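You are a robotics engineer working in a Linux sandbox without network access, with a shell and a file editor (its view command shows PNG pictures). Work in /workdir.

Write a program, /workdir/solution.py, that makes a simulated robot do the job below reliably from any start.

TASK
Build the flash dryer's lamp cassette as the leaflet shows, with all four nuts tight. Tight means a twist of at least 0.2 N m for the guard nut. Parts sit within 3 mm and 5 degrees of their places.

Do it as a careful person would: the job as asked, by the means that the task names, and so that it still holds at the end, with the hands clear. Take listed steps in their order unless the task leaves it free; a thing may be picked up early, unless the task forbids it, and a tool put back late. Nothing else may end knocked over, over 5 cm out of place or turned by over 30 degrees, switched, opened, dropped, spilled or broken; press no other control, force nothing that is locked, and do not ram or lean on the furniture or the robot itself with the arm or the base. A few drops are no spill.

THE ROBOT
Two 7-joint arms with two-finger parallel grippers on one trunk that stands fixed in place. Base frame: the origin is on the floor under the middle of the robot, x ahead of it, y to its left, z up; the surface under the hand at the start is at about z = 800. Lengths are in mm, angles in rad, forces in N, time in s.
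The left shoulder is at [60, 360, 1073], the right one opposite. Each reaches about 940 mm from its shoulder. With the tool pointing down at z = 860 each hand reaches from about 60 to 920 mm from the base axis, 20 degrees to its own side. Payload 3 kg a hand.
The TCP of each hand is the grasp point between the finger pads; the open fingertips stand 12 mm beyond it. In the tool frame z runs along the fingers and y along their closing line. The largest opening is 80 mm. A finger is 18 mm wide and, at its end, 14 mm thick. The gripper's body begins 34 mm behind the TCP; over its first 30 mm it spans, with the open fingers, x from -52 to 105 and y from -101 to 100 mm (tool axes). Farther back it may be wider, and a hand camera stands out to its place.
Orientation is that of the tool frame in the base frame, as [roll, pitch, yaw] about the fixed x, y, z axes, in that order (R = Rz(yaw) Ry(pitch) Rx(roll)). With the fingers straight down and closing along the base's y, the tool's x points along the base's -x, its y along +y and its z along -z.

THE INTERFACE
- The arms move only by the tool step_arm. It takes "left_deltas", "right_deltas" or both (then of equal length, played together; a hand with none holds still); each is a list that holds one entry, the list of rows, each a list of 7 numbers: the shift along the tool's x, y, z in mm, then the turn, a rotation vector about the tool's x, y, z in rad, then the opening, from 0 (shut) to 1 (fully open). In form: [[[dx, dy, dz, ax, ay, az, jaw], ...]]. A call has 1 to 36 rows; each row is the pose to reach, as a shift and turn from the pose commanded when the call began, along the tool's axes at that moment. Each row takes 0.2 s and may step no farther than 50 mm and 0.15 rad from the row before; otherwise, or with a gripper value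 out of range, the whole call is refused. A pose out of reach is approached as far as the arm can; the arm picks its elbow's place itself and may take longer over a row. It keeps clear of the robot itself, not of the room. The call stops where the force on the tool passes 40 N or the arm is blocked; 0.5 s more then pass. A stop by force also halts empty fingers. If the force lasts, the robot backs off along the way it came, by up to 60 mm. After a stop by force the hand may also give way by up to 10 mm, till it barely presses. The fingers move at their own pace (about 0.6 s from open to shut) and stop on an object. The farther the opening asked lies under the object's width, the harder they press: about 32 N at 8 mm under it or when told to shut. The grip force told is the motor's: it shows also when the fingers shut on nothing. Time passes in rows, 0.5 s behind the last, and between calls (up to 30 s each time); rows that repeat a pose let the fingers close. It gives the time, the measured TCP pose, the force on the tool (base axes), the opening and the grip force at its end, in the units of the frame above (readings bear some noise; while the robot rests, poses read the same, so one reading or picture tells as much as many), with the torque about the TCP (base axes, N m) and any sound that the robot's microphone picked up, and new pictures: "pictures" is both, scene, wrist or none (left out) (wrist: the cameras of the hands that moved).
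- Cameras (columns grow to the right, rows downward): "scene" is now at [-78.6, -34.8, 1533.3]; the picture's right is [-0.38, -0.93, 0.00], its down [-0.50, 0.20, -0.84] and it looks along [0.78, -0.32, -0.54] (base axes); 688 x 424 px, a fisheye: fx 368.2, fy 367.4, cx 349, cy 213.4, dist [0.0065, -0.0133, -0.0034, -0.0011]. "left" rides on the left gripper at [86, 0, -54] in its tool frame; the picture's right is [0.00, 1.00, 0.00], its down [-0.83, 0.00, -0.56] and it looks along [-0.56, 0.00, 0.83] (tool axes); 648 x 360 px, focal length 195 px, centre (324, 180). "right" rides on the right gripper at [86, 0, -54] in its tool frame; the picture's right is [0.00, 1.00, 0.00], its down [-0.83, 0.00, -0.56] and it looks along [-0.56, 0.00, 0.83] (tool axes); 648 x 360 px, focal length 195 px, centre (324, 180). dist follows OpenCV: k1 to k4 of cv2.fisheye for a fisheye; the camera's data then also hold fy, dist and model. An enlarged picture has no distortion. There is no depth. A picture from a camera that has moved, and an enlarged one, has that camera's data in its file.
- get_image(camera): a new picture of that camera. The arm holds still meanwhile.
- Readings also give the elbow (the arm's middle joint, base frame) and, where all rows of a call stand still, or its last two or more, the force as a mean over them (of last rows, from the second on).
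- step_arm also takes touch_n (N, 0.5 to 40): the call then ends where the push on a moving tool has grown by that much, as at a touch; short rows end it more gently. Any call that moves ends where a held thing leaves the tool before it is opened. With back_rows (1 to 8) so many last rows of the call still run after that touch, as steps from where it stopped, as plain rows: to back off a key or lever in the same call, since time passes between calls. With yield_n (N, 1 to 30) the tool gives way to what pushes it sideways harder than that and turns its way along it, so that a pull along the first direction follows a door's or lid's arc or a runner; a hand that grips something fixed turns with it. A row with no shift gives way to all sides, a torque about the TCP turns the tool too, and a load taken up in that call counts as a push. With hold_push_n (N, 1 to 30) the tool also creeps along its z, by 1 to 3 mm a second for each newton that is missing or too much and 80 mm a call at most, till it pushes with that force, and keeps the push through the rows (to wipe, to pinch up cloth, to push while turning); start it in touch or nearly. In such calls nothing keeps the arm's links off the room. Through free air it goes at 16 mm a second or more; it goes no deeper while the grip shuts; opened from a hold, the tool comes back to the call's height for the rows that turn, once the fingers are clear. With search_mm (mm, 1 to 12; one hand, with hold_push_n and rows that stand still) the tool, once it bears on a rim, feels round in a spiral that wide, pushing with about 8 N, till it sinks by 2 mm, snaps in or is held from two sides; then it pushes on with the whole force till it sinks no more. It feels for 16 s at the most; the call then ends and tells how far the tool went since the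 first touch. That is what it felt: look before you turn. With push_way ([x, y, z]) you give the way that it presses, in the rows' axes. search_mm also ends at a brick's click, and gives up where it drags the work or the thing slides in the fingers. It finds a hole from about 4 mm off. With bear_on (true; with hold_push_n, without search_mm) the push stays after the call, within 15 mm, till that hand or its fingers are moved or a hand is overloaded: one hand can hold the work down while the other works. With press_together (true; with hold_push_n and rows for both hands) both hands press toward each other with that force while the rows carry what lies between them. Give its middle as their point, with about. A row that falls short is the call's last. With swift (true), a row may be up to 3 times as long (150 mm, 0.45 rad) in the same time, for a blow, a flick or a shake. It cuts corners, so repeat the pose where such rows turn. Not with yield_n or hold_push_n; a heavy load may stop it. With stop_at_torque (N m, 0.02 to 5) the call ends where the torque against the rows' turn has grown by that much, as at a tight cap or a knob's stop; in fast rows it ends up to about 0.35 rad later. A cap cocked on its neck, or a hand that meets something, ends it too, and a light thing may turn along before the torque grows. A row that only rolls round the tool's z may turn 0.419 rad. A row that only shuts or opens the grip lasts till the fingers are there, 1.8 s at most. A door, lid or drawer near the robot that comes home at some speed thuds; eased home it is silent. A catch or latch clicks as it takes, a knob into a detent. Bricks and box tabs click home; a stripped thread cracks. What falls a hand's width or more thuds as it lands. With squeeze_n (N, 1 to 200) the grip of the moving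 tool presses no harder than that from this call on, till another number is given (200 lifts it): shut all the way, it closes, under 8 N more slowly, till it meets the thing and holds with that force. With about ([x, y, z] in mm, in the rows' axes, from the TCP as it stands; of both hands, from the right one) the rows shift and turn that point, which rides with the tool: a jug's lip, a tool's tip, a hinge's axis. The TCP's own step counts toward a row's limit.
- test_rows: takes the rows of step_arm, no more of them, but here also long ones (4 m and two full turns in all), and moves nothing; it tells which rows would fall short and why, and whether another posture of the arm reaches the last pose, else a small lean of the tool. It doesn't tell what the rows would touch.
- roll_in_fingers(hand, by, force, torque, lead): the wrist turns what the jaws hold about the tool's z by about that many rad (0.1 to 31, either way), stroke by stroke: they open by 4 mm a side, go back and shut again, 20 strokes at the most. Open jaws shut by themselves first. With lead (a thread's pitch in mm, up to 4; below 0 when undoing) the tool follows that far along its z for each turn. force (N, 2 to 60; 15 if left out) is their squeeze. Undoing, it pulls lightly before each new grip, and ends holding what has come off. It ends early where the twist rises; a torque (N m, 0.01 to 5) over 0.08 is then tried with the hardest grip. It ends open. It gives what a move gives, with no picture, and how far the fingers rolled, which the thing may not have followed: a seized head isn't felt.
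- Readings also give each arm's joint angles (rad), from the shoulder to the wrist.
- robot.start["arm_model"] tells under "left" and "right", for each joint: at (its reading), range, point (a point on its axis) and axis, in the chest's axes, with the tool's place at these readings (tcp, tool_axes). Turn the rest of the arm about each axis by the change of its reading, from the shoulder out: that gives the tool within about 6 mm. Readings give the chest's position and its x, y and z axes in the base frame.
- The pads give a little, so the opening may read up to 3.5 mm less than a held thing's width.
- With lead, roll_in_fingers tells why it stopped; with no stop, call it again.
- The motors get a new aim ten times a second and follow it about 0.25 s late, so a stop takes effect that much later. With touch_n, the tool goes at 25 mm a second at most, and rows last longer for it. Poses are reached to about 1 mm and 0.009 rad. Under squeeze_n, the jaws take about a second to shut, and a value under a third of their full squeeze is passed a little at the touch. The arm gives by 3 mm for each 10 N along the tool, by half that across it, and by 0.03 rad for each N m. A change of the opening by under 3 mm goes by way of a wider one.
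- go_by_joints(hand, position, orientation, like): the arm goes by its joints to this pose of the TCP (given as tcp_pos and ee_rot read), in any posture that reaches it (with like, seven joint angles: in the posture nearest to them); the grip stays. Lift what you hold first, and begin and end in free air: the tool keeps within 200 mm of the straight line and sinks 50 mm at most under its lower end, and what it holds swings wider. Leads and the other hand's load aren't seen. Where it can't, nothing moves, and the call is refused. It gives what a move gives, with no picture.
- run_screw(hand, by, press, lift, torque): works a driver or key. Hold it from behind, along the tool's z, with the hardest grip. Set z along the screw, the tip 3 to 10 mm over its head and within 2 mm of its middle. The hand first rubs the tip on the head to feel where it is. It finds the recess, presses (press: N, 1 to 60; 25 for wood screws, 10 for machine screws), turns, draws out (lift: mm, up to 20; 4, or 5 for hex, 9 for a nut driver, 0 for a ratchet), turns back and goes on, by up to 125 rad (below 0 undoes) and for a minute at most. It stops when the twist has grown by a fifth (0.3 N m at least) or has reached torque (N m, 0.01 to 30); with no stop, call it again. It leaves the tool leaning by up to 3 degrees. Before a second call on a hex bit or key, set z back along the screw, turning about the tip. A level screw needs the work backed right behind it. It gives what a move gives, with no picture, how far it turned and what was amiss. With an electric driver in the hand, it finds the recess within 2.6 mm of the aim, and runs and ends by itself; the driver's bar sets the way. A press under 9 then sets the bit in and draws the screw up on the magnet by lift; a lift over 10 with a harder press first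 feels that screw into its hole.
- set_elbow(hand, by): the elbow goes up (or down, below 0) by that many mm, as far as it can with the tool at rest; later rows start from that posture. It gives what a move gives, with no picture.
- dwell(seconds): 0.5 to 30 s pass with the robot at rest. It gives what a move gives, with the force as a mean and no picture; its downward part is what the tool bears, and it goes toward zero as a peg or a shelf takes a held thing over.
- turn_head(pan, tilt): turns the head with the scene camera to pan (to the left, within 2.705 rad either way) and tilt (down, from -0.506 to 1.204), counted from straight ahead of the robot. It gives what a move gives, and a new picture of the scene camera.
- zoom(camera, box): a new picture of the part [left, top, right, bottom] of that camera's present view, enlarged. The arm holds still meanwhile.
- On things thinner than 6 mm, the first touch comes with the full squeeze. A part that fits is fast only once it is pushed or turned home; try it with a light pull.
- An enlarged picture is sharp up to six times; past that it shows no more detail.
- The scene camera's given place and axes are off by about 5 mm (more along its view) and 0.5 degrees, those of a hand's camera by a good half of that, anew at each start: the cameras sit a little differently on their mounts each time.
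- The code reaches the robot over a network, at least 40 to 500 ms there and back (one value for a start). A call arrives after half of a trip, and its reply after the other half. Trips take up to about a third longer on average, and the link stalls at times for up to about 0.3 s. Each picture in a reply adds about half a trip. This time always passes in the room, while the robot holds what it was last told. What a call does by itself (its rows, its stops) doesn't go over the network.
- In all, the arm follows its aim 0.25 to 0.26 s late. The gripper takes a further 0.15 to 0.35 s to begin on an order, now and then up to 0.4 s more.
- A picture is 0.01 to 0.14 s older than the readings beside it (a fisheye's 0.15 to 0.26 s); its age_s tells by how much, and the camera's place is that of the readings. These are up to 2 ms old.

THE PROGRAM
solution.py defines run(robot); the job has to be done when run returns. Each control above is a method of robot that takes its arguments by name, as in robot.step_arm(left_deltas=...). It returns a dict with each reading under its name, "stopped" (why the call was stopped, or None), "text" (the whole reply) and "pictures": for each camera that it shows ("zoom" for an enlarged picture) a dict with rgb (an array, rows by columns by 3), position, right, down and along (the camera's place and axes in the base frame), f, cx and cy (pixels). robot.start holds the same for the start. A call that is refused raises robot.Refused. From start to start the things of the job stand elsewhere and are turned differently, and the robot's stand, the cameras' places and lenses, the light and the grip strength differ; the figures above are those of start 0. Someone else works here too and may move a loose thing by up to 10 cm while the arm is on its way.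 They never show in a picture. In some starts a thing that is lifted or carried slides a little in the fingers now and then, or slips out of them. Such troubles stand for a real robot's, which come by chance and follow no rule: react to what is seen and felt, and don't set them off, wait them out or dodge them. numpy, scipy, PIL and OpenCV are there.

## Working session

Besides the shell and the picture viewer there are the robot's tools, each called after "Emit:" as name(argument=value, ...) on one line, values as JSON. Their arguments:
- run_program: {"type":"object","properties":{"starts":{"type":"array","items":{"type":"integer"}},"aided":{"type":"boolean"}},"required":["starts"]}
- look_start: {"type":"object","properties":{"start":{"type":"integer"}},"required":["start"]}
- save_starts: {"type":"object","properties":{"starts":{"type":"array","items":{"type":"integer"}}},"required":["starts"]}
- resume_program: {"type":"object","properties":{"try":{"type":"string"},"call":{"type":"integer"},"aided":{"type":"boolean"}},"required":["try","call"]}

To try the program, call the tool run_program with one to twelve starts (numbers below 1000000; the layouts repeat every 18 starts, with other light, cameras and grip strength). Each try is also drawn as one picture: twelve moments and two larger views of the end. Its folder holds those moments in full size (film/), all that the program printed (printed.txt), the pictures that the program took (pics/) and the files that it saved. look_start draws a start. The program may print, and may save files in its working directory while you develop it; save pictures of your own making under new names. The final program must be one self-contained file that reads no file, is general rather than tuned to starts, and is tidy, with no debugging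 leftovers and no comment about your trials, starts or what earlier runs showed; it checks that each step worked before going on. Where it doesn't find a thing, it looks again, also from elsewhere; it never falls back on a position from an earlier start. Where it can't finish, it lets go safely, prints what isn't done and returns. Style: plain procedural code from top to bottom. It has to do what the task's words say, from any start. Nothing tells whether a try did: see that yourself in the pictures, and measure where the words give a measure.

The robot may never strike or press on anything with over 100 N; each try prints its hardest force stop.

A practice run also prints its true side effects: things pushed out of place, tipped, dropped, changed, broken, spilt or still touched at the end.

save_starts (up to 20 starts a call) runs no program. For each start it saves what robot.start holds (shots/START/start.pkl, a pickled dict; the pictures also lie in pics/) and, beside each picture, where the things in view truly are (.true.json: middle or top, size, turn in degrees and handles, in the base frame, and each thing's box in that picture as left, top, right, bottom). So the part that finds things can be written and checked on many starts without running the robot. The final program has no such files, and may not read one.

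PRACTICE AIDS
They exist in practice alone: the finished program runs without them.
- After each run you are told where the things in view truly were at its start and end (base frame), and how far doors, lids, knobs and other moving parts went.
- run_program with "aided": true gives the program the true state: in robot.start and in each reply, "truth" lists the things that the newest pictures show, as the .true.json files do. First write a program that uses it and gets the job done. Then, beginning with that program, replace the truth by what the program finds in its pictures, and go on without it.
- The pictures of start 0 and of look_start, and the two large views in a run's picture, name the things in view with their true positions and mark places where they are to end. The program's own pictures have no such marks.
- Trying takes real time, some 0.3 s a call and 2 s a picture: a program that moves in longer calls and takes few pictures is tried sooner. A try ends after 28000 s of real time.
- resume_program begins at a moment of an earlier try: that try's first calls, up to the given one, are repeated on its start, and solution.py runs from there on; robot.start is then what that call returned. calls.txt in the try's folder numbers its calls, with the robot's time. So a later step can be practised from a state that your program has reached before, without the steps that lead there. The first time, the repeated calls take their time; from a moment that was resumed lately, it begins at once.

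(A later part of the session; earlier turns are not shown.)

```bash
cd /workdir; ls runs/004*/ runs/004*/pics | tr '\n' ' '; cut -c1-260 runs/004*/printed.txt
```

```text
runs/004_start0/: calls.txt film film.png log.pkl pics printed.txt solution.py  runs/004_start0/pics: 000_left.json 000_left.png 000_right.json 000_right.png 000_scene.json 000_scene.png 006_right.json 006_right.png 007_zoom.json 007_zoom.png 008_zoom.json 008_zoom.png 009_zoom.json 009_zoom.png 010_zoom.json 010_zoom.png 014_right.json 014_right.png 015_zoom.json 015_zoom.png 016_zoom.json 016_zoom.png 017_zoom.json 017_zoom.png 018_zoom.json 018_zoom.png 022_right.json 022_right.png 023_zoom.json 023_zoom.png 024_zoom.json 024_zoom.png 025_zoom.json 025_zoom.png 026_zoom.json 026_zoom.png 030_right.json 030_right.png 031_zoom.json 031_zoom.png 032_zoom.json 032_zoom.png 033_zoom.json 033_zoom.png 034_zoom.json 034_zoom.png 038_right.json 038_right.png 039_zoom.json 039_zoom.png 040_zoom.json 040_zoom.png 044_right.json 044_right.png 045_zoom.json 045_zoom.png 046_zoom.json 046_zoom.png 050_right.json 050_right.png 051_zoom.json 051_zoom.png 052_zoom.json 052_zoom.png 055_right.json 055_right.png 057_zoom.json 057_zoom.png 058_zoom.json 058_zoom.png 059_zoom.json 059_zoom.png 062_right.json 062_right.png 064_zoom.json 064_zoom.png 065_zoom.json 065_zoom.png 068_right.json 068_right.png 069_zoom.json 069_zoom.png 070_zoom.json 070_zoom.png 077_left.json 077_left.png 078_zoom.json 078_zoom.png 079_zoom.json 079_zoom.png 080_zoom.json 080_zoom.png 083_left.json 083_left.png 084_zoom.json 084_zoom.png 088_left.json 088_left.png 089_zoom.json 089_zoom.png 093_left.json 093_left.png 094_zoom.json 094_zoom.png left [480, 520, 1120] 0 [479.5, 520.6, 1120.1] [-3.14, 0.0, 3.138] [-0.164, -0.337, -0.183, 2.295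, -0.065, 1.18, -0.316] None
    [480.2, 519.7, 1120.1] [-3.142, -0.002, 3.138]
right [680. -30. 960.] 0 [679.8, -29.2, 960.2] [-3.142, -0.002, 3.14] [0.51, 0.579, -0.026, 1.525, 0.017, 1.037, 0.48] None
    [679.8, -29.6, 959.9] [3.14, 0.0, 3.14]
cas0 taken [ 592.8  -30.4 1014.3] [ 0.5616  0.0017 -0.8274]
[178, 4, 469, 294] 1.24 times; it has an f, cx and cy of its own (360, 648, 3) 241.8 324.6 218.5 [ 592.8  -30.4 1014.3] [ 0.5616  0.0017 -0.8274]
[357, 101, 454, 197] 3.75 times; it has an f, cx and cy of its own (360, 648, 3) 730.4 18.4 296.2 [ 592.8  -30.4 1014.2] [ 0.5615  0.0017 -0.8274]
[361, 188, 428, 255] 5.37 times; it has an f, cx and cy of its own (360, 648, 3) 1046.5 -54.8 -43.0 [ 592.8  -30.4 1014.2] [ 0.5615  0.0017 -0.8274]
[146, 0, 260, 108] 3.33 times; it has an f, cx and cy of its own (360, 648, 3) 649.2 727.3 600.0 [ 592.8  -30.4 1014.2] [ 0.5615  0.0017 -0.8274]
right [680. -30. 960.] 90 [679.8, -30.1, 959.8] [-3.142, -0.004, -1.567] [0.017, 0.672, 0.607, 1.511, -0.415, 1.091, -0.857] None
    [679.7, -30.0, 960.0] [-3.142, -0.004, -1.571]
cas90 taken [ 678.8 -116.5 1014.3] [-0.0016  0.5607 -0.828 ]
[177, 3, 467, 294] 1.24 times; it has an f, cx and cy of its own (360, 648, 3) 241.0 326.5 219.0 [ 678.8 -116.5 1014.3] [-0.0017  0.5607 -0.828 ]
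[283, 171, 361, 249] 4.61 times; it has an f, cx and cy of its own (360, 648, 3) 899.0 333.2 41.5 [ 678.8 -116.5 1014.3] [-0.0017  0.5607 -0.828 ]
[217, 188, 284, 255] 5.37 times; it has an f, cx and cy of its own (360, 648, 3) 1046.5 718.9 -43.0 [ 678.8 -116.5 1014.3] [-0.0016  0.5607 -0.828 ]
[386, 0, 499, 107] 3.36 times; it has an f, cx and cy of its own (360, 648, 3) 655.3 -74.7 605.6 [ 678.8 -116.5 1014.3] [-0.0017  0.5607 -0.828 ]
right [680. -30. 960.] 180 [679.5, -30.0, 959.8] [3.136, -0.001, 0.0] [-0.091, 0.73, 0.764, 1.506, -0.543, 1.126, -2.36] None
    [679.4, -29.9, 959.8] [3.136, -0.002, -0.002]
cas180 taken [ 764.8  -30.5 1014.2] [-0.5614 -0.0033 -0.8275]
[176, 1, 468, 293] 1.23 times; it has an f, cx and cy of its own (360, 648, 3) 240.1 326.5 220.7 [ 764.8  -30.6 1014.1] [-0.5614 -0.0033 -0.8275]
[191, 99, 288, 196] 3.71 times; it has an f, cx and cy of its own (360, 648, 3) 722.9 637.6 300.6 [ 764.8  -30.5 1014.2] [-0.5614 -0.0033 -0.8275]
[142, 0, 257, 105] 3.43 times; it has an f, cx and cy of its own (360, 648, 3) 667.8 750.9 617.1 [ 764.8  -30.6 1014.2] [-0.5614 -0.0033 -0.8275]
[360, 186, 428, 254] 5.29 times; it has an f, cx and cy of its own (360, 648, 3) 1031.2 -46.6 -31.8 [ 764.8  -30.5 1014.2] [-0.5614 -0.0033 -0.8275]
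right [680. -30. 960.] -90 [679.5, -29.8, 960.3] [-3.138, 0.003, 1.569] [0.545, 0.581, -0.07, 1.524, 0.042, 1.042, 2.039] None
    [679.6, -29.8, 960.3] [-3.14, 0.003, 1.571]
cas-90 taken [ 679.    55.8 1014. ] [-0.002  -0.5644 -0.8255]
[179, 2, 471, 293] 1.24 times; it has an f, cx and cy of its own (360, 648, 3) 241.0 322.8 220.2 [ 679.    55.8 1014. ] [-0.0021 -0.5644 -0.8255]
[262, 0, 389, 111] 3.24 times; it has an f, cx and cy of its own (360, 648, 3) 631.7 319.1 583.8 [ 679.    55.8 1014. ] [-0.0021 -0.5644 -0.8255]
[390, 0, 505, 105] 3.43 times; it has an f, cx and cy of its own (360, 648, 3) 667.8 -99.4 617.1 [ 679.    55.8 1014. ] [-0.0021 -0.5644 -0.8255]
[220, 186, 287, 254] 5.29 times; it has an f, cx and cy of its own (360, 648, 3) 1031.2 697.2 -31.8 [ 679.    55.8 1014. ] [-0.002  -0.5644 -0.8256]
right [680, 55, 905] 0 [680.0, 55.2, 905.2] [3.142, -0.002, 3.141] [0.318, 0.846, 0.393, 1.281, -0.332, 1.079, 0.747] None
    [680.3, 55.2, 904.9] [3.142, -0.002, 3.141]
low taken [593.6  54.3 959.2] [ 0.56    0.001  -0.8285]
[291, 122, 358, 190] 5.29 times; it has an f, cx and cy of its own (360, 648, 3) 1031.2 321.4 307.1 [593.6  54.2 959.2] [ 0.5599  0.0009 -0.8285]
[282, 222, 366, 306] 4.28 times; it has an f, cx and cy of its own (360, 648, 3) 834.7 324.0 -180.0 [593.6  54.3 959.2] [ 0.5599  0.0009 -0.8285]
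right [680, -30, 905] 90 [680.5, -30.4, 905.0] [3.142, 0.0, -1.571] [-0.016, 0.766, 0.642, 1.538, -0.513, 1.011, -0.803] None
    [680.5, -30.2, 904.8] [3.142, 0.0, -1.572]
low taken [ 679.3 -117.   958.9] [-0.      0.5629 -0.8265]
[312, 216, 372, 276] 6.00 times; it has an f, cx and cy of its own (360, 648, 3) 1168.6 216.0 -216.0 [ 679.3 -117.   958.9] [-0.      0.5629 -0.8265]
[192, 222, 276, 306] 4.28 times; it has an f, cx and cy of its own (360, 648, 3) 834.7 709.7 -180.0 [ 679.3 -117.   958.9] [-0.      0.5629 -0.8265]
right [745, -290, 950] 0 [744.8, -290.3, 950.5] [3.14, 0.0, 3.138] [0.262, 0.553, -0.194, 1.609, 0.122, 0.991, 0.033] None
    [744.8, -290.0, 950.2] [-3.14, -0.001, 3.141]
guard taken [ 657.7 -290.3 1004.5] [ 5.612e-01 -6.000e-04 -8.276e-01]
[189, 14, 459, 284] 1.33 times; it has an f, cx and cy of its own (360, 648, 3) 259.7 324.0 221.3 [ 657.7 -290.3 1004.5] [ 5.612e-01 -6.000e-04 -8.276e-01]
[400, 19, 463, 83] 5.62 times; it has an f, cx and cy of its own (360, 648, 3) 1095.6 -280.7 905.6 [ 657.7 -290.3 1004.5] [ 5.612e-01 -6.000e-04 -8.276e-01]
-5 is not a number from 0 to 360
right [745, -290, 950] 90 [744.7, -290.2, 949.8] [3.142, 0.0, -1.571] [-0.424, 0.653, 0.651, 1.592, -0.438, 1.047, -1.22] None
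    [744.8, -290.1, 950.0] [3.142, 0.0, -1.573]
guard taken [ 744.  -377.1 1004.1] [-6.000e-04  5.627e-01 -8.266e-01]
[187, 13, 458, 284] 1.33 times; it has an f, cx and cy of its own (360, 648, 3) 258.7 326.0 221.8 [ 744.  -377.1 1004.1] [-6.000e-04  5.627e-01 -8.266e-01]
[359, 180, 419, 240] 6.00 times; it has an f, cx and cy of its own (360, 648, 3) 1168.6 -66.0 0.0 [ 744.  -377.1 1004.1] [-6.000e-04  5.627e-01 -8.266e-01]
[409, 42, 627, 259] 1.66 times; it has an f, cx and cy of its own (360, 648, 3) 323.1 110.5 228.9 [ 744.  -377.1 1004.1] [-6.000e-04  5.627e-01 -8.266e-01]
right [547, -290, 900] 0 [546.7, -290.3, 900.1] [3.138, 0.004, 3.14] [0.55, 0.126, -0.401, 2.426, 0.093, 0.599, 0.077] None
    [546.8, -290.2, 900.1] [3.136, 0.0, 3.14]
bar taken [ 459.7 -290.8  954. ] [ 0.5617  0.0045 -0.8274]
[186, 42, 461, 317] 1.31 times; it has an f, cx and cy of its own (360, 648, 3) 255.0 324.7 180.7 [ 459.7 -290.8  954. ] [ 0.5617  0.0045 -0.8274]
[398, 148, 461, 210] 5.81 times; it has an f, cx and cy of its own (360, 648, 3) 1130.9 -288.6 185.8 [ 459.7 -290.8  954. ] [ 0.5617  0.0045 -0.8274]
right [520, -80, 870] 0 [519.5, -79.5, 870.0] [-3.136, -0.003, 3.14] [0.888, 0.311, -0.332, 2.26, 0.173, 0.6, 0.429] None
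    [520.1, -79.7, 869.7] [-3.14, -0.004, 3.14]
nut taken [433.4 -80.1 924. ] [ 0.5595 -0.0017 -0.8288]
[281, 156, 367, 243] 4.14 times; it has an f, cx and cy of its own (360, 648, 3) 806.0 324.0 99.3 [433.4 -80.1 924. ] [ 0.5595 -0.0018 -0.8288]
[363, 157, 452, 247] 4.00 times; it has an f, cx and cy of its own (360, 648, 3) 779.1 -10.0 92.0 [433.4 -80.1 924. ] [ 0.5595 -0.0018 -0.8288]
right [480, -520, 1120] 0 [479.6, -520.5, 1119.9] [3.137, 0.0, -3.138] [0.159, -0.374, -0.471, 2.292, -0.175, 1.192, -0.223] None
    [479.9, -520.3, 1119.9] [3.14, -0.004, -3.138]
left [830, 296, 880] 0 [830.2, 296.1, 879.7] [3.136, 0.002, 3.142] [0.089, 0.953, -0.009, 1.091, 0.002, 1.096, 0.084] None
    [829.6, 296.2, 880.0] [-3.14, -0.002, -3.14]
sad taken [743.7 296.6 934. ] [ 5.603e-01  5.000e-04 -8.283e-01]
[293, 204, 353, 264] 6.00 times; it has an f, cx and cy of its own (360, 648, 3) 1168.6 330.0 -144.0 [743.7 296.6 934. ] [ 5.603e-01  5.000e-04 -8.283e-01]
[233, 196, 293, 256] 6.00 times; it has an f, cx and cy of its own (360, 648, 3) 1168.6 690.0 -96.0 [743.7 296.6 934. ] [ 5.603e-01  5.000e-04 -8.283e-01]
[312, 96, 415, 199] 3.49 times; it has an f, cx and cy of its own (360, 648, 3) 680.8 185.9 293.6 [743.7 296.6 934. ] [ 5.603e-01  5.000e-04 -8.283e-01]
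left [754, 230, 950] 0 [754.2, 229.8, 950.5] [-3.138, 0.005, -3.138] [0.267, 0.602, -0.103, 1.518, 0.072, 1.018, 0.148] None
    [753.8, 230.1, 949.7] [-3.138, 0.004, -3.138]
rack taken [ 667.7  230.3 1003.3] [ 5.640e-01 -1.000e-04 -8.257e-01]
[197, 22, 450, 275] 1.42 times; it has an f, cx and cy of its own (360, 648, 3) 277.1 324.7 224.8 [ 667.7  230.3 1003.3] [ 5.640e-01 -1.000e-04 -8.257e-01]
left [613, 317, 880] 0 [612.9, 316.8, 879.4] [-3.14, 0.002, -3.14] [0.206, 0.311, -0.127, 2.206, 0.07, 0.627, 0.031] None
    [613.0, 316.7, 879.4] [-3.14, 0.0, -3.14]
sad taken [527.2 316.9 933.5] [ 5.612e-01  4.000e-04 -8.277e-01]
[288, 158, 359, 228] 5.14 times; it has an f, cx and cy of its own (360, 648, 3) 1001.7 326.6 113.1 [527.2 316.9 933.5] [ 5.612e-01  5.000e-04 -8.277e-01]
left [613, 317, 880] 90 [613.5, 316.8, 880.1] [3.138, 0.0, -1.566] [1.037, 0.541, -0.969, 2.164, 0.66, 0.768, 1.208] None
    [613.2, 317.1, 879.9] [3.138, 0.0, -1.567]
sad taken [613.6 230.9 933.6] [-0.0052  0.5622 -0.8269]
[288, 158, 358, 228] 5.14 times; it has an f, cx and cy of its own (360, 648, 3) 1001.7 329.1 113.1 [613.6 230.9 933.6] [-0.0052  0.5623 -0.8269]
```

```bash
cd /workdir; cat > mont.py <<'EOF'
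import sys,cv2,numpy as np,glob
def mont(ims,cols,out='/workdir/tmp/m.png',labels=None,scale=1):
    if scale!=1: ims=[cv2.resize(i,None,fx=scale,fy=scale,interpolation=cv2.INTER_AREA if scale<1 else cv2.INTER_CUBIC) for i in ims]
    H=max(i.shape[0] for i in ims); W=max(i.shape[1] for i in ims)
    rows=(len(ims)+cols-1)//cols
    M=np.zeros((rows*H,cols*W,3),np.uint8)
    for k,i in enumerate(ims):
        y,x=k//cols*H,k%cols*W
        M[y:y+i.shape[0],x:x+i.shape[1]]=i
        if labels: cv2.putText(M,str(labels[k]),(x+3,y+13),0,0.45,(0,255,255),1)
    cv2.imwrite(out,M)
if __name__=='__main__':
    d=glob.glob('/workdir/runs/%s*'%sys.argv[1])[0]
    ns=sys.argv[4:]
    mont([cv2.imread(glob.glob('%s/pics/%03d_*.png'%(d,int(n)))[0]) for n in ns],int(sys.argv[2]),labels=ns,scale=float(sys.argv[3]))
EOF
python3 mont.py 004 2 1 7 15 8 9 39 40 45 46
```

```text
(no output)
```

View /workdir/tmp/m.png

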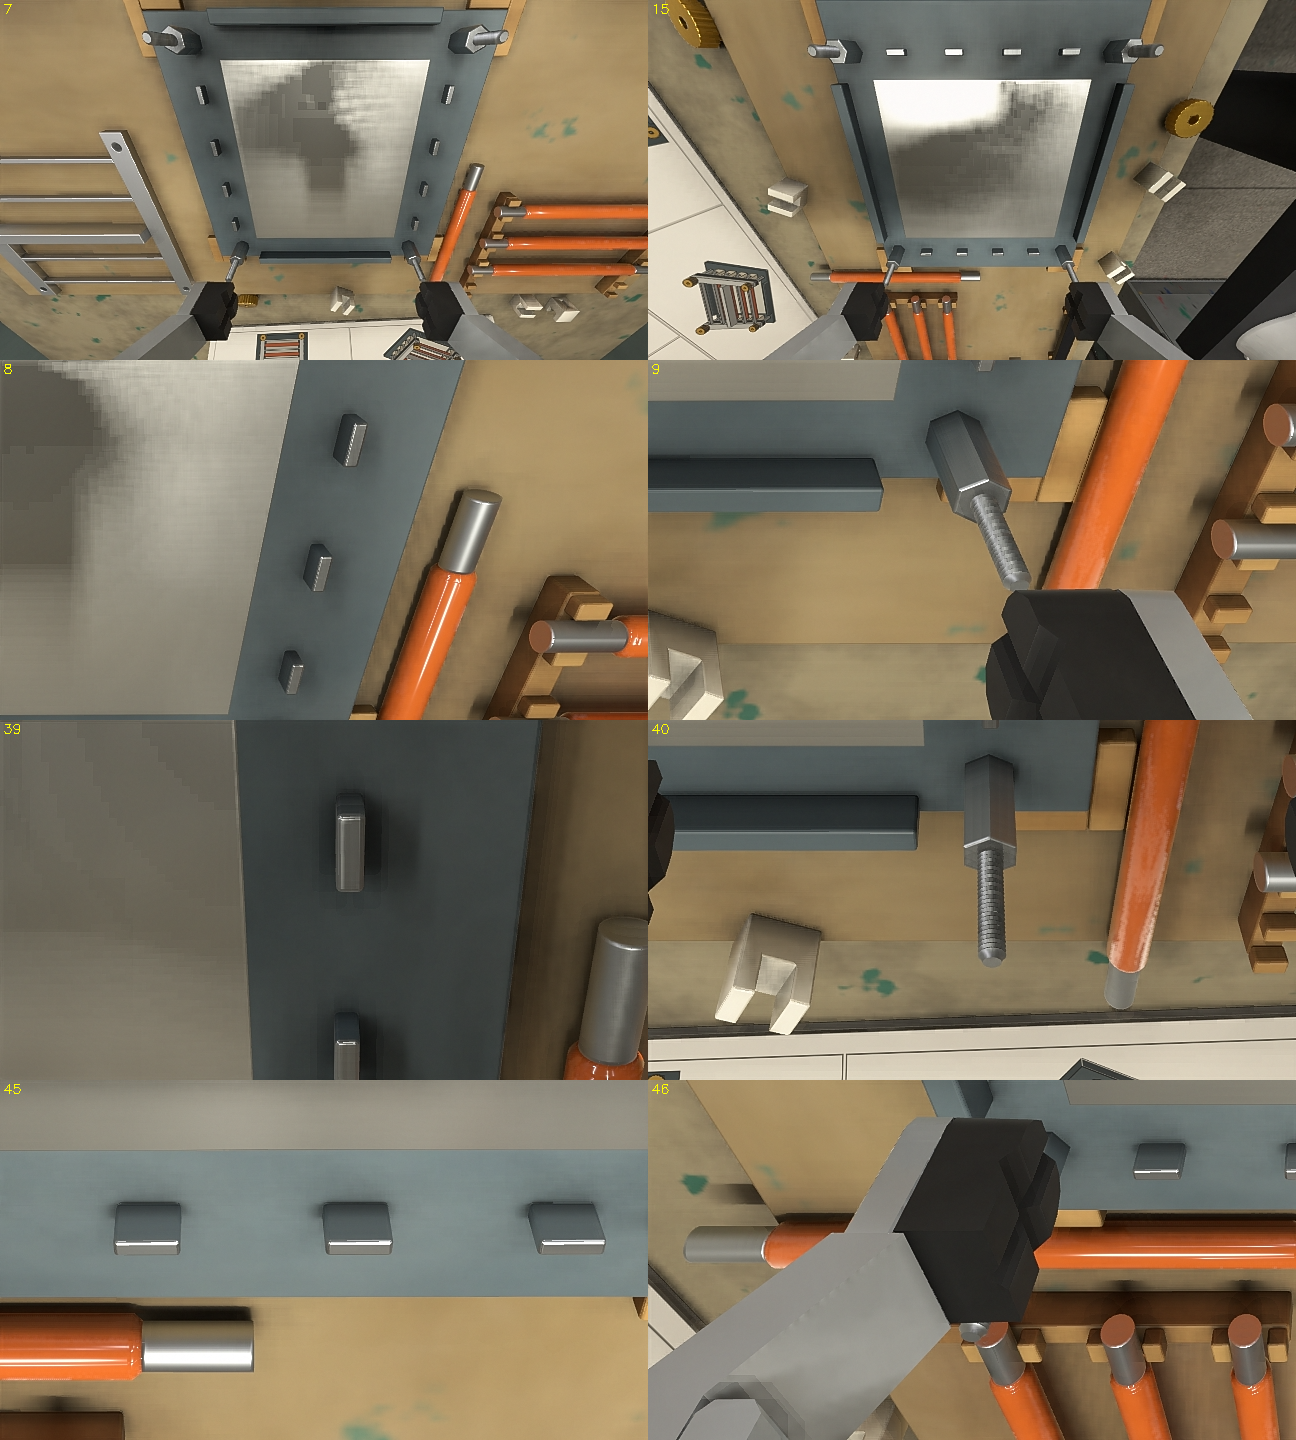

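```bash
cd /workdir; python3 mont.py 004 2 1 57 52 65 69 78 80 89 94
```

```text
(no output)
```

View /workdir/tmp/m.png

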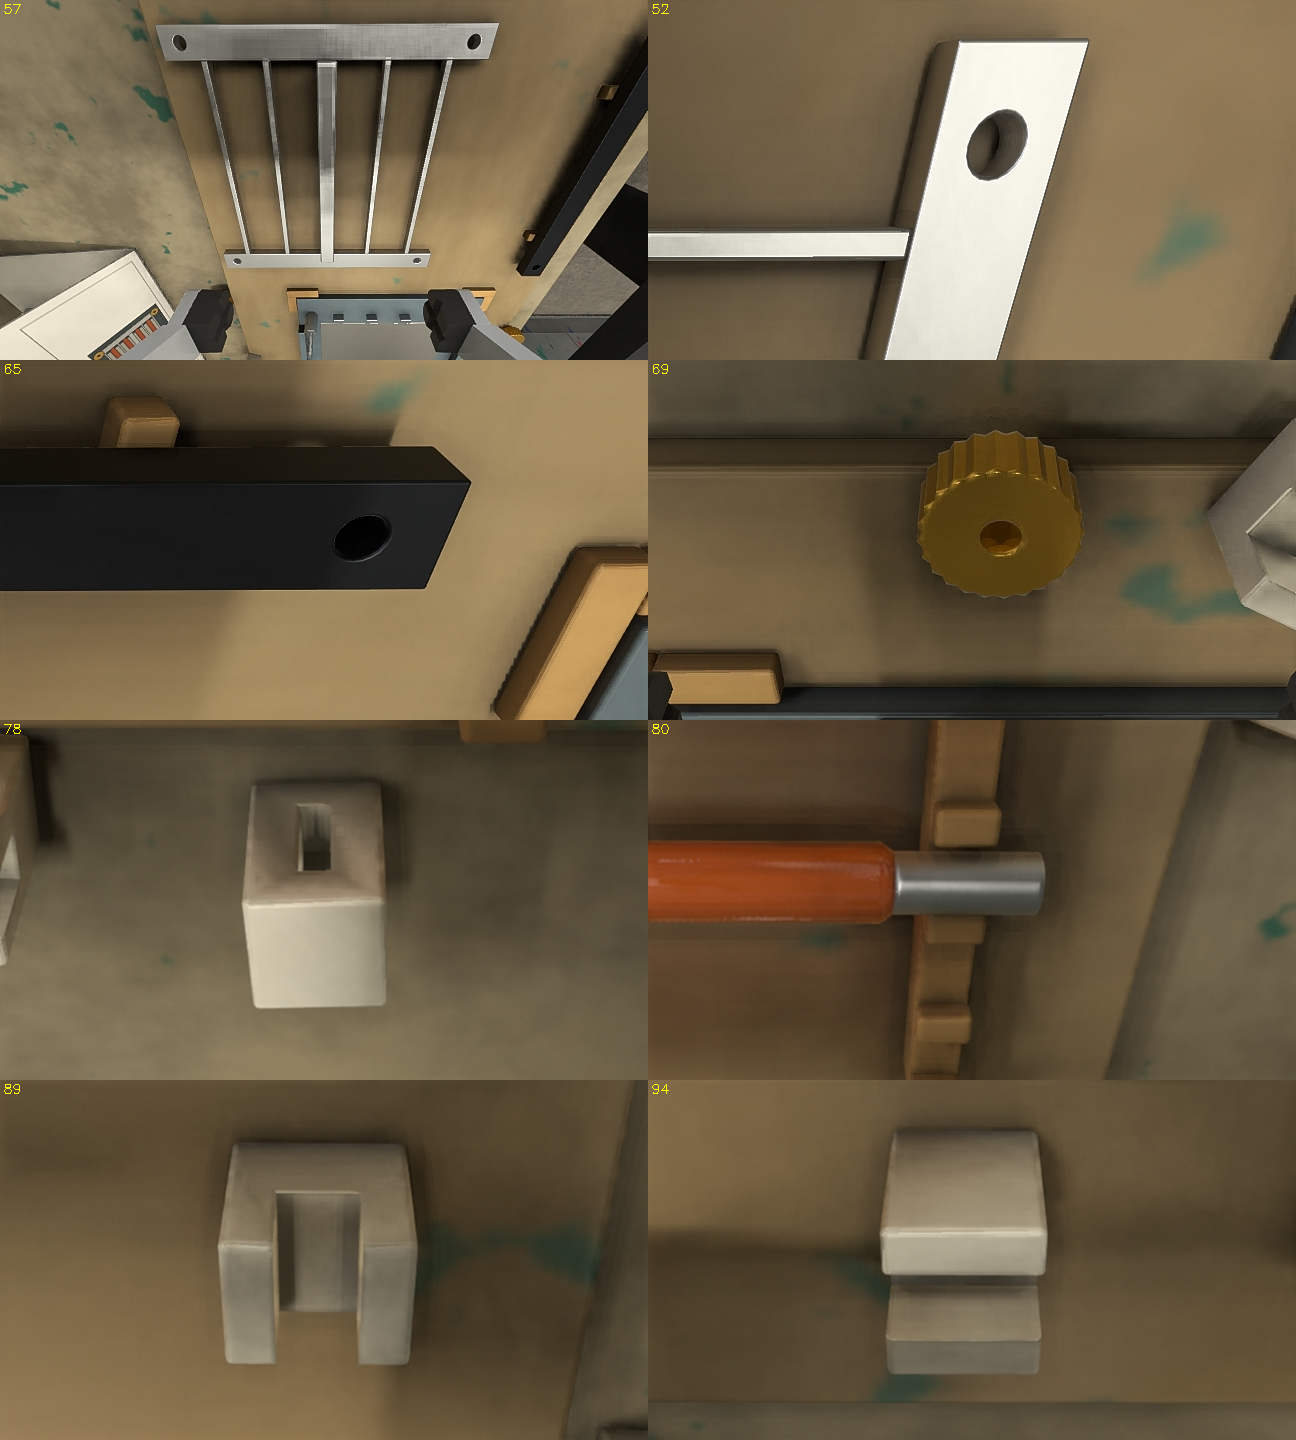

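```bash
cd /workdir; cat > dev.py <<'EOF'
import json,glob,cv2,numpy as np,pickle
from mont import mont
np.set_printoptions(precision=2,suppress=True,linewidth=170)
def load(run,n):
    d=glob.glob('/workdir/runs/%s*'%run)[0]
    p=glob.glob('%s/pics/%03d_*.png'%(d,n))[0]
    c=json.load(open(p[:-4]+'.json')); c={k:(np.array(v) if isinstance(v,list) else v) for k,v in c.items()}
    c['rgb']=cv2.imread(p)[...,::-1].copy(); return c
def ray(c,u,v):
    d=c['along']+c['right']*(u-c['cx'])/c['f']+c['down']*(v-c['cy'])/c['f']; return d/np.linalg.norm(d)
def onz(c,u,v,z,ax=2):
    d=ray(c,u,v); return c['position']+d*(z-c['position'][ax])/d[ax]
def tri(*obs):
    A=np.zeros((3,3));b=np.zeros(3)
    for c,u,v in obs:
        d=ray(c,u,v);M=np.eye(3)-np.outer(d,d);A+=M;b+=M@c['position']
    return np.linalg.solve(A,b)
EOF
python3 - <<'EOF'
from dev import *
L=lambda n:load('004',n)
a,b=L(7),L(15)
print('refl',tri((a,220,60),(b,443,79)),tri((a,429,60),(b,401,237)),tri((a,394,237),(b,256,237)),tri((a,256,237),(b,225,79)))
print('stud',tri((a,147,38),(b,509,50)))
c40,c9,c39,c45=L(40),L(9),L(39),L(45)
print('stud',tri((c40,344,241),(c9,369,224)))
print('hex top front corner',tri((c40,342,117),(c9,338,119)),'bottom',tri((c40,341,35),(c9,309,50)))
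print('plate corner',tri((c40,441,91),(c9,398,117)),'rail top far',tri((c40,268,129),(c9,232,150)),'rail top near',tri((c40,270,110),(c9,235,130)),'rail bottom',tri((c40,270,76),(c9,228,99)))
print('block',tri((c40,483,110),(c9,425,141)),tri((c40,489,22),(c9,459,41)),tri((c40,452,22),(c9,424,41)))
for z in (826,827,828):
  print('tab top',z,onz(c39,336,97,z),onz(c39,363,171,z),onz(c45,326,163,z),onz(c45,391,174,z),onz(c45,115,163,z))
print('tab bottom',onz(c45,323,123,818),onz(c45,387,123,818))
print('plate',onz(a,146,12,818),onz(a,503,12,818), 'block',onz(a,153,56,820),onz(a,133,0,820))
g=L(57);g2=L(52)
print('guard',[onz(g,u,v,818) for u,v in [(156,25),(499,24),(489,57),(179,42),(474,41),(237,261),(417,261),(204,62),(266,62),(388,62),(450,62)]])
print('handle',[onz(g,u,v,832) for u,v in [(317,63),(337,63),(321,262),(334,262)]])
print([onz(g2,u,v,818) for u,v in [(311,41),(440,41),(319,150),(379,140),(355,109),(343,180),(260,230),(259,255)]],onz(g2,288,42,812))
k=L(65);print('bar',[onz(k,u,v,830) for u,v in [(470,122),(428,227),(333,180),(391,175),(362,155),(362,201)]],[onz(k,u,v,820) for u,v in [(120,57),(179,57)]])
n=L(69);print('nut',[onz(n,u,v,828) for u,v in [(270,175),(436,175),(352,110),(352,238),(332,177),(374,177)]])
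s=L(89);print('sad',[onz(s,u,v,836) for u,v in [(219,163),(274,163),(361,163),(417,163),(225,283),(409,283)]]); x=onz(s,219,163,836)[0]; print([onz(s,u,v,x,0) for u,v in [(276,112),(360,112),(233,63)]])
s=L(78);print('sad',[onz(s,u,v,824) for u,v in [(244,183),(385,181),(254,287)]]); x=onz(s,315,182,824)[0]; print([onz(s,u,v,x,0) for u,v in [(298,84),(330,84),(298,151),(331,151),(315,60)]])
s=L(80);print('lamp',[onz(s,u,v,829) for u,v in [(396,163),(247,163),(300,132),(300,194),(100,121),(100,203)]],'rack',[onz(s,u,v,830) for u,v in [(287,92),(352,92),(287,125),(278,222),(268,296),(268,322)]])
EOF
```

```text
refl [ 595.61 -102.46  815.23] [596.88  45.08 808.94] [753.71  43.87 812.15] [ 751.74 -102.4   814.36]
stud [ 585.82 -118.84  864.12]
stud [761.81  58.59 864.99]
hex top front corner [755.56  58.59 839.78] bottom [754.8   58.73 816.3 ]
plate corner [776.47  85.54 816.45] rail top far [776.43  40.47 828.17] rail top near [771.87  41.01 825.92] rail bottom [769.04  40.69 817.74]
block [791.15  98.8  810.73] [754.52  96.48 812.68] [753.18  86.87 814.11]
tab top 826 [648.86  56.28 826.  ] [660.09  60.26 826.  ] [659.93  54.52 826.  ] [648.19  57.57 826.  ] [697.19  54.48 826.  ]
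tab top 827 [648.45  56.27 827.  ] [659.59  60.21 827.  ] [660.07  53.23 827.  ] [648.42  56.26 827.  ] [697.06  53.19 827.  ]
tab top 828 [648.03  56.25 828.  ] [659.09  60.17 828.  ] [660.22  51.94 828.  ] [648.66  54.95 828.  ] [696.92  51.9  828.  ]
tab bottom [659.9   53.55 818.  ] [648.26  53.56 818.  ]
plate [ 571.07 -140.83  818.  ] [570.98  80.91 818.  ] block [ 593.72 -144.34  820.  ] [ 565.77 -145.23  820.  ]
guard [array([ 841.14, -386.99,  818.  ]), array([ 644.65, -387.28,  818.  ]), array([ 644.74, -371.33,  818.  ]), array([ 830.54, -378.98,  818.  ]), array([ 656.41, -379.31,  818.  ]), array([ 830.21, -204.59,  818.  ]), array([ 655.54, -204.21,  818.  ]), array([ 818.46, -368.91,  818.  ]), array([ 780.51, -368.88,  818.  ]), array([ 705.76, -368.8 ,  818.  ]), array([ 667.75, -368.77,  818.  ])]
handle [array([ 748.89, -368.98,  832.  ]), array([ 737.53, -368.97,  832.  ]), array([ 748.41, -216.19,  832.  ]), array([ 736.71, -216.16,  832.  ])]
[array([ 644.17, -211.25,  818.  ]), array([ 644.17, -193.98,  818.  ]), array([ 656.19, -206.48,  818.  ]), array([ 655.04, -198.47,  818.  ]), array([ 651.54, -202.95,  818.  ]), array([ 659.69, -202.  ,  818.  ]), array([ 665.74, -212.09,  818.  ]), array([ 668.86, -211.37,  818.  ])] [ 643.85 -211.85  812.  ]
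bar [array([ 534.33, -192.9 ,  830.  ]), array([ 551.01, -192.34,  830.  ]), array([ 543.23, -207.75,  830.  ]), array([ 542.46, -200.3 ,  830.  ]), array([ 539.31, -205.16,  830.  ]), array([ 546.64, -202.79,  830.  ])] [array([ 530.11, -235.64,  820.  ]), array([ 530.13, -227.76,  820.  ])]
nut [array([512.23, -88.6 , 828.  ]), array([512.21, -63.14, 828.  ]), array([500.08, -76.25, 828.  ]), array([525.41, -75.77, 828.  ]), array([512.62, -79.09, 828.  ]), array([512.61, -72.63, 828.  ])]
sad [array([600.7 , 303.88, 836.  ]), array([600.67, 310.58, 836.  ]), array([600.63, 321.17, 836.  ]), array([600.6 , 327.98, 836.  ]), array([620.64, 303.54, 836.  ]), array([620.53, 327.99, 836.  ])]
[array([600.7 , 310.34, 824.88]), array([600.7 , 321.34, 824.81]), array([600.7 , 303.74, 812.58])]
sad [array([873.49, 284.74, 824.  ]), array([873.  , 304.49, 824.  ]), array([896.94, 285.34, 824.  ])]
[array([873.25, 291.86, 804.99]), array([873.25, 296.78, 804.98]), array([873.25, 292.18, 818.36]), array([873.25, 296.93, 818.35]), array([873.25, 294.41, 799.76])]
lamp [array([788.64, 331.22, 829.  ]), array([788.71, 306.67, 829.  ]), array([783.37, 314.89, 829.  ]), array([794.3 , 315.94, 829.  ]), array([781.64, 282.93, 829.  ]), array([796.08, 281.94, 829.  ])] rack [array([776.61, 312.11, 830.  ]), array([776.58, 322.09, 830.  ]), array([781.85, 312.56, 830.  ]), array([799.12, 312.48, 830.  ]), array([814.54, 311.84, 830.  ]), array([820.51, 312.26, 830.  ])]
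```

```bash
cd /workdir; mkdir -p src; cat > src/a_geom.py <<'EOF'
"""Build the lamp cassette: saddles, lamps, keeper bars, guard, nuts.

Lengths are in mm, angles in rad. A pose is a 4 x 4 matrix in the base frame.
Parts are found by fitting the edges of their models to the pictures.
"""
import itertools

import cv2
import numpy as np
from scipy.spatial import cKDTree
from scipy.spatial.transform import Rotation

UP = np.array([0.0, 0.0, 1.0])
DEG = np.pi / 180


# ---------------------------------------------------------------- poses

def pose(place=(0, 0, 0), turn=(0, 0, 0)):
    """The pose with this place and this rotation vector."""
    T = np.eye(4)
    T[:3, :3] = cv2.Rodrigues(np.array(turn, float))[0]
    T[:3, 3] = place
    return T


def pose_of_axes(place, y, z):
    """The pose with this z axis, and its y axis as near to y as it can be."""
    z = unit(z)
    x = unit(np.cross(y, z))
    T = np.eye(4)
    T[:3] = np.column_stack([x, np.cross(z, x), z, place])
    return T


def unit(v):
    v = np.asarray(v, float)
    return v / np.maximum(np.linalg.norm(v, axis=-1, keepdims=True), 1e-9)


def inverse(T):
    return np.linalg.inv(T)


def carry(T, points):
    return np.asarray(points, float) @ T[:3, :3].T + T[:3, 3]


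def shifted(T, by):
    return pose(by) @ T


def turn_of(T):
    return Rotation.from_matrix(T[:3, :3]).as_rotvec()


def yaw_of(T):
    return np.arctan2(T[1, 0], T[0, 0])


def angle_between(a, b):
    return np.arccos(np.clip(unit(a) @ unit(b), -1, 1))


def distance(A, B):
    return np.linalg.norm(A[:3, 3] - B[:3, 3])


def between(A, B, share):
    """The pose at this share of the straight way from A to B."""
    T = A @ pose(turn=share * turn_of(inverse(A) @ B))
    T[:3, 3] = A[:3, 3] + share * (B[:3, 3] - A[:3, 3])
    return T


# ---------------------------------------------------------------- models

def block(x, y, z):
    """A box, given by its span along each axis."""
    return np.sort(np.array([x, y, z], float), axis=1).T


def span(middle, width):
    return middle - width / 2, middle + width / 2


def rod(start, end, radius):
    return np.array(start, float), np.array(end, float), radius


def loop(corners):
    corners = np.array(corners, float)
    return list(zip(corners, np.roll(corners, -1, axis=0)))


def prism_lines(corners, along):
    corners = np.array(corners, float)
    return loop(corners) + loop(corners + along) + [(c, c + along) for c in corners]


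def block_lines(box):
    (x0, y0, z0), (x1, y1, z1) = box
    return prism_lines([(x0, y0, z0), (x1, y0, z0), (x1, y1, z0), (x0, y1, z0)], (0, 0, z1 - z0))


def ring(middle, axis, radius, count=24):
    axes = pose_of_axes(middle, np.roll(axis, 1), axis)
    a = np.arange(count) * 2 * np.pi / count
    return carry(axes, radius * np.column_stack([np.cos(a), np.sin(a), 0 * a]))


def along_lines(lines, step):
    """Points spread along the lines, and the line's direction at each."""
    points, ways = [np.zeros((0, 3))], [np.zeros((0, 3))]
    for a, b in lines:
        count = max(1, round(np.linalg.norm(b - a) / step))
        points.append(a + np.outer((np.arange(count) + 0.5) / count, b - a))
        ways.append(np.tile(unit(b - a), (count, 1)))
    return np.vstack(points), np.vstack(ways)


def model(lines=(), blocks=(), rods=(), step=1.5):
    """Sharp edges to look for, and solids that hide edges and stand in the hand's way."""
    points, ways = along_lines(lines, step)
    return dict(points=points, ways=ways, blocks=list(blocks), rods=list(rods), step=step)
EOF
cat > src/c_fit.py <<'EOF'


# ---------------------------------------------------------------- fitting models to pictures

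def project(view, points):
    """Pixel positions (array indices) of points of the base frame."""
    local = (np.asarray(points, float) - view["pose"][:3, 3]) @ view["pose"][:3, :3]
    return view["centre"] + view["f"] * local[..., :2] / np.maximum(local[..., 2:], 1.0)


def sight_line(view, pixels):
    flat = (np.asarray(pixels, float) - view["centre"]) / view["f"]
    return unit(flat @ view["pose"][:3, :2].T + view["pose"][:3, 2])


def at_height(view, pixels, z):
    eye, way = view["pose"][:3, 3], sight_line(view, pixels)
    return eye + way * (z - eye[2]) / way[..., 2:]


def pixels_per_mm(view, point):
    return view["f"] / max((point - view["pose"][:3, 3]) @ view["pose"][:3, 2], 1.0)


def hidden_by(shape, points, eye):
    """Which points the solids of a model hide from the eye (all in the model's frame)."""
    way = eye - points
    hidden = np.zeros(len(points), bool)
    steep = np.where(abs(way) < 1e-9, 1e-9, way)
    for low, high in shape["blocks"]:
        a, b = (low + 0.1 - points) / steep, (high - 0.1 - points) / steep
        hidden |= np.maximum(np.minimum(a, b).max(1), 0) < np.minimum(np.maximum(a, b).min(1), 1)
    for start, end, radius in shape["rods"]:
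        axis, length = unit(end - start), np.linalg.norm(end - start)
        at, rate = (points - start) @ axis, way @ axis + 1e-9
        off, drift = points - start - np.outer(at, axis), way - np.outer(rate, axis)
        square = (drift * drift).sum(1) + 1e-9
        nearest = -(off * drift).sum(1) / square
        half = nearest ** 2 - ((off * off).sum(1) - (0.98 * radius - 0.1) ** 2) / square
        half = np.sqrt(np.maximum(half, 0))
        a, b = (0.1 - at) / rate, (length - 0.1 - at) / rate
        enter = np.maximum(np.maximum(nearest - half, np.minimum(a, b)), 0)
        hidden |= enter < np.minimum(np.minimum(nearest + half, np.maximum(a, b)), 1)
    return hidden


def own_edges(shape, eye):
    """The edge points that a model shows to the eye, with their directions (model's frame)."""
    flanks = []
    for start, end, radius in shape["rods"]:
        axis = unit(end - start)
        off = eye - start - axis * ((eye - start) @ axis)
        lean = min(radius / max(np.linalg.norm(off), 1e-6), 1.0)
        for side in (-1, 1):
            out = radius * (lean * unit(off) + side * np.sqrt(1 - lean ** 2) * np.cross(axis, unit(off)))
            flanks.append((start + out, end + out))
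    points, ways = along_lines(flanks, shape["step"])
    points, ways = np.vstack([shape["points"], points]), np.vstack([shape["ways"], ways])
    shown = ~hidden_by(shape, points, eye)
    return points[shown], ways[shown]


def in_sight(view, points, others=()):
    """Which points lie in the picture and behind neither the fingers nor the other things."""
    height, width = view["rgb"].shape[:2]
    pixels = project(view, points)
    shown = (pixels > 3).all(1) & (pixels < (width - 4, height - 4)).all(1)
    for shape, T in itertools.chain(view["fingers"], others):
        back = inverse(T)
        shown &= ~hidden_by(shape, carry(back, points), carry(back, view["pose"][:3, 3]))
    return shown


def shown_edges(view, shape, T, others=()):
    points, ways = own_edges(shape, carry(inverse(T), view["pose"][:3, 3]))
    shown = in_sight(view, carry(T, points), others)
    return points[shown], ways[shown]


def edge_pixels(view, T, points, ways):
    """Where edge points fall in the picture, and the direction across the edge there."""
    pixels = project(view, carry(T, points))
    along = unit(project(view, carry(T, points + 0.1 * ways)) - pixels)
    return pixels, along[:, ::-1] * (-1, 1)


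def gradients(view, blur):
    """Slopes of the picture's log colours along its columns and rows."""
    if blur not in view["slopes"]:
        smooth = np.log(cv2.GaussianBlur(view["rgb"].astype(np.float32), (0, 0), blur) + 25)
        view["slopes"][blur] = [cv2.Scharr(smooth, cv2.CV_32F, *d, scale=1 / 32) for d in ((1, 0), (0, 1))]
    return view["slopes"][blur]


def sample(image, pixels):
    pixels = pixels.astype(np.float32)
    return cv2.remap(image, pixels[..., 0], pixels[..., 1], cv2.INTER_LINEAR)


def edge_strength(view, pixels, across, blur):
    """How strong an edge of the given direction is at pixels (edge points x trials x 2)."""
    gx, gy = (sample(g, pixels) for g in gradients(view, blur))
    nx, ny = across.astype(np.float32).T[:, :, None, None]
    with_it, against = gx * nx + gy * ny, gy * nx - gx * ny
    size = np.sqrt(np.einsum("ijk,ijk->ij", with_it, with_it))
    return np.maximum(size - 1.5 * np.sqrt(np.einsum("ijk,ijk->ij", against, against)), 0)


def match_edges(view, shape, T, reach, others=()):
    """Pair the model's edge points with the picture's edges within reach (mm) of them."""
    points, ways = shown_edges(view, shape, T, others)
    if len(points) == 0:
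        return dict(points=points, found=np.zeros((0, 2)), across=np.zeros((0, 2)), weight=np.zeros(0), reach=1)
    pixels, across = edge_pixels(view, T, points, ways)
    reach = max(2.0, reach * pixels_per_mm(view, carry(T, points.mean(0))))
    steps = np.arange(-int(reach) - 1, int(reach) + 2)
    strength = edge_strength(view, pixels[:, None] + steps[:, None] * across[:, None], across, 1.0)
    left, middle, right = strength[:, :-2], strength[:, 1:-1], strength[:, 2:]
    merit = (middle >= left) * (middle > right) * middle / (middle + 0.04)
    best = (merit * np.exp(-(steps[1:-1] / reach) ** 2)).argmax(1)
    left, middle, right, merit = (a[np.arange(len(best)), best] for a in (left, middle, right, merit))
    offset = steps[best + 1] + np.clip(0.5 * (right - left) / np.maximum(2 * middle - left - right, 1e-6), -1, 1)
    return dict(points=points, found=pixels + offset[:, None] * across, across=across, weight=merit, reach=reach)


def misses(view, T, match):
    return ((project(view, carry(T, match["points"])) - match["found"]) * match["across"]).sum(1)


def adjust(scene_at, leeway, reaches, others=()):
    """Find the numbers x for which the (view, model, pose) triples of scene_at(x) fit best.

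    leeway tells how far each number is expected to lie from zero.
    """
    leeway = np.array(leeway, float)
    x = np.zeros(len(leeway))
    for reach in reaches:
        matches = [match_edges(view, shape, T, reach, others) for view, shape, T in scene_at(x)]
        weight = np.concatenate([m["weight"] for m in matches])
        scale = np.concatenate([np.full(len(m["weight"]), 0.3 * m["reach"]) for m in matches])

        def all_misses(x):
            return np.concatenate([misses(view, T, m) for (view, _, T), m in zip(scene_at(x), matches)])

        start = all_misses(x)
        slope = np.column_stack([(all_misses(x + 0.01 * d) - start) / 0.01 for d in np.diag(leeway)])
        step = np.zeros(len(x))
        for _ in range(6):
            trust = weight / (scale ** 2 + (start + slope @ step) ** 2) / 4
            step = -np.linalg.solve(slope.T * trust @ slope + np.eye(len(x)), slope.T * trust @ start + x / leeway)
        x = x + step * leeway
    return x


def agreement(views, shape, T, others=(), within=0.5):
    """The share of the model's visible edges that the pictures show, and their number."""
    hits = []
    for view in views:
        match = match_edges(view, shape, T, 2 * within, others)
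        hits.append((abs(misses(view, T, match)) < match["reach"] / 2) * np.minimum(match["weight"] / 0.3, 1))
    hits = np.concatenate(hits)
    return hits.sum() / max(len(hits), 1), len(hits)


def refine(views, shape, T, leeway, reaches, others=()):
    """The pose near T that fits the pictures; leeway is for shifts and turns along the base axes."""
    def moved(x):
        return pose(T[:3, 3] + x[:3], x[3:]) @ shifted(T, -T[:3, 3])

    return moved(adjust(lambda x: [(view, shape, moved(x)) for view in views], leeway, reaches, others))
EOF
cat >> dev.py <<'EOF'
def mkview(c):
    T=np.eye(4); R=np.column_stack([c['right'],c['down'],c['along']]); u,s,vt=np.linalg.svd(R); T[:3,:3]=u@vt; T[:3,3]=c['position']
    return dict(rgb=c['rgb'],pose=T,f=c['f'],centre=np.array([c['cx']-.5,c['cy']-.5]),fingers=[],slopes={})
def draw(G,view,things,others=(),scale=1,gain=1):
    im=cv2.resize(view['rgb'][...,::-1],None,fx=scale,fy=scale,interpolation=cv2.INTER_CUBIC); im=np.clip(im*float(gain),0,255).astype(np.uint8)
    cols=[(0,0,255),(0,255,0),(255,0,255),(255,255,0)]
    for k,(shape,T) in enumerate(things):
        p,w=G['shown_edges'](view,shape,T,others)
        for u,v in (G['project'](view,G['carry'](T,p))+.5)*scale-.5:
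            cv2.circle(im,(int(u*16),int(v*16)),8,cols[k%4],-1,cv2.LINE_AA,4)
    return im
EOF
cat > t_dims.py <<'EOF'
from dev import *
exec(open('src/a_geom.py').read()); exec(open('src/c_fit.py').read())
ns=[7,8,9,10,15,16,17,18,23,24,25,26,31,32,33,34,39,40,45]
V=[mkview(load('004',n)) for n in ns]
D0=dict(px=104,py=112,pz=6,rx=77,ry=72,rz=0.5,sx=87.5,sy=87.5,tp=38,tl=12,tw=4,th=9,hr=7,hh=24,sh=47,sr=3,ra=94,rb=101,rl=70,rh=10,tr=1.7,ch=2,ty=87.5)
def build(d):
    L=[];B=[];Rd=[]
    pl=block(span(0,2*d['px']),span(0,2*d['py']),(-6,0));B.append(pl);L+=block_lines(pl)[4:8]
    rf=block(span(0,2*d['rx']),span(0,2*d['ry']),(0,d['rz']));L+=block_lines(rf)[4:8]
    for s in (-1,1):
        b=block((s*d['ra'],s*d['rb']),span(0,2*d['rl']),(0,d['rh']));B.append(b);L+=block_lines(b)
        for k in (-1.5,-.5,.5,1.5):
            b=block(span(k*d['tp'],d['tl']),span(s*d['ty'],d['tw']),(0,d['th']));B.append(b);L+=block_lines(b)
        for t in (-1,1):
            c=np.array([t*d['sx'],s*d['sy'],0]);a=np.arange(6)*np.pi/3
            L+=prism_lines(c+d['hr']*np.c_[np.cos(a),np.sin(a),0*a],(0,0,d['hh']))
            Rd.append(rod(c+(0,0,d['hh']),c+(0,0,d['sh']-d['ch']),d['sr']))
            B.append(block(span(c[0],d['hr']),span(c[1],d['hr']*1.73),(0,d['hh'])));B.append(block(span(c[0],1.7*d['hr']),span(c[1],d['hr']*.5),(0,d['hh'])))
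            L+=loop(ring(c+(0,0,d['sh']),UP,d['tr'],8))
    return L,B,Rd
keys=list(D0)
X=np.zeros(4+9+len(keys))
FING=model(blocks=[block((-10,10),(s*38,s*70),(-40,13)) for s in(-1,1)])
MOUNT=pose_of_axes([86.2,0,-54],[-.8273,0,-.5617],[-.5617,0,.8273])
def cams(x):
    return [dict(v,pose=v['pose']@pose(x[4:7],x[7:10]),f=v['f']*(1+x[10]),centre=v['centre']+x[11:13]*v['f']/194.8,fingers=[(FING,v['pose']@inverse(MOUNT))]) for v in V]
def cas(x): return pose(np.array([675,-30,818])+x[:3],(0,0,x[3]))
def dims(x): return {k:D0[k]+x[13+i] for i,k in enumerate(keys)}
# fixed sampling counts
L0,_,_=build(D0); CN=[max(1,round(np.linalg.norm(b-a)/(1.0 if np.linalg.norm(b-a)<50 else 3))) for a,b in L0]
def shp(x):
    L,B,Rd=build(dims(x))
    P=np.vstack([a+np.outer((np.arange(n)+.5)/n,b-a) for (a,b),n in zip(L,CN)]);W=np.vstack([np.tile(unit(b-a),(n,1)) for (a,b),n in zip(L,CN)])
    return dict(points=P,ways=W,blocks=B,rods=Rd,step=1.)
lee=np.r_[5,5,3,.02,3,3,3,.01,.01,.01,.01,1,1,[1e-3]*len(keys)]
for it,reach in enumerate([5,4,4,3,3,3,2,2,2,1.5,1.5,1,1,.7,.7,.5]):
    if it==3: lee[13:]=3
    S=shp(X);T=cas(X);C=cams(X)
    S2=dict(S,rods=[]); 
    M=[match_edges(v,S2,T,reach,[(model(rods=S['rods']),T)]) for v in C]
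    tree=cKDTree(S['points']);idx=[tree.query(m['points'])[1] for m in M]
    def res(x):
        P=shp(x)['points'];return np.concatenate([misses(v,cas(x),dict(m,points=P[i])) for v,m,i in zip(cams(x),M,idx)])
    w=np.concatenate([m['weight'] for m in M]);sc=np.concatenate([np.full(len(m['weight']),.3*m['reach']) for m in M])
    r0=res(X);J=np.column_stack([(res(X+.01*d)-r0)/.01 for d in np.diag(lee)]);st=0*X
    for _ in range(6):
        tr=w/(sc**2+(r0+J@st)**2)/4; st=-np.linalg.solve(J.T*tr@J+np.eye(len(X)),J.T*tr@r0+X/lee)
    X=X+st*lee
print(np.median(abs(r0)),cas(X)[:3,3],X[3]/DEG,X[4:7],X[7:10]/DEG,X[10]*100,X[11:13]);print({k:round(float(v),2) for k,v in dims(X).items()})
C=cams(X)
for n,v in zip(ns,C):
    T=refine([v],shp(X),cas(X),[2,2,1e-3,1e-5,1e-5,1e-5],[1,.7,.5]);print(n,(T-cas(X))[:2,3],round(agreement([v],shp(X),T)[0],2),end='; ')
mont([draw(globals(),C[ns.index(n)],[(shp(X),cas(X))]) for n in (7,9,10,40,45,39)],2)
pickle.dump(X,open('tmp/X.pkl','wb'))
EOF
time python3 t_dims.py
```

```text
0.40206214785574457 [673.94 -30.54 815.75] -0.07046601627147552 [-0.55 -0.09  0.11] [-0.07 -0.14  0.16] 0.15663214889166435 [0.21 0.38]
{'px': 103.62, 'py': 114.27, 'pz': 6.0, 'rx': 77.87, 'ry': 71.84, 'rz': 0.0, 'sx': 87.96, 'sy': 87.96, 'tp': 37.99, 'tl': 11.81, 'tw': 3.34, 'th': 8.3, 'hr': 6.98, 'hh': 24.24, 'sh': 49.43, 'sr': 3.0, 'ra': 96.24, 'rb': 103.87, 'rl': 69.83, 'rh': 11.17, 'tr': 2.12, 'ch': 2.0, 'ty': 87.99}
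7 [-0.06 -0.09] 0.71; 8 [-0.04 -0.13] 0.9; 9 [-0.11 -0.1 ] 0.96; 10 [ 0.03 -0.14] 0.86; 15 [-0.04  0.09] 0.74; 16 [-0.02  0.08] 0.9; 17 [0.   0.13] 0.89; 18 [-0.11  0.05] 0.89; 23 [ 0.22 -0.16] 0.69; 24 [-0.01 -0.  ] 0.88; 25 [ 0.13 -0.07] 0.81; 26 [-0.19 -0.22] 0.93; 31 [-0.05  0.03] 0.79; 32 [-0.01  0.02] 0.9; 33 [0.02 0.01] 0.9; 34 [0.07 0.17] 0.91; 39 [0.18 0.13] 0.79; 40 [-0.01  0.02] 0.91; 45 [0.11 0.09] 0.87; 
real	0m6.745s
user	0m8.465s
sys	0m0.176s
```

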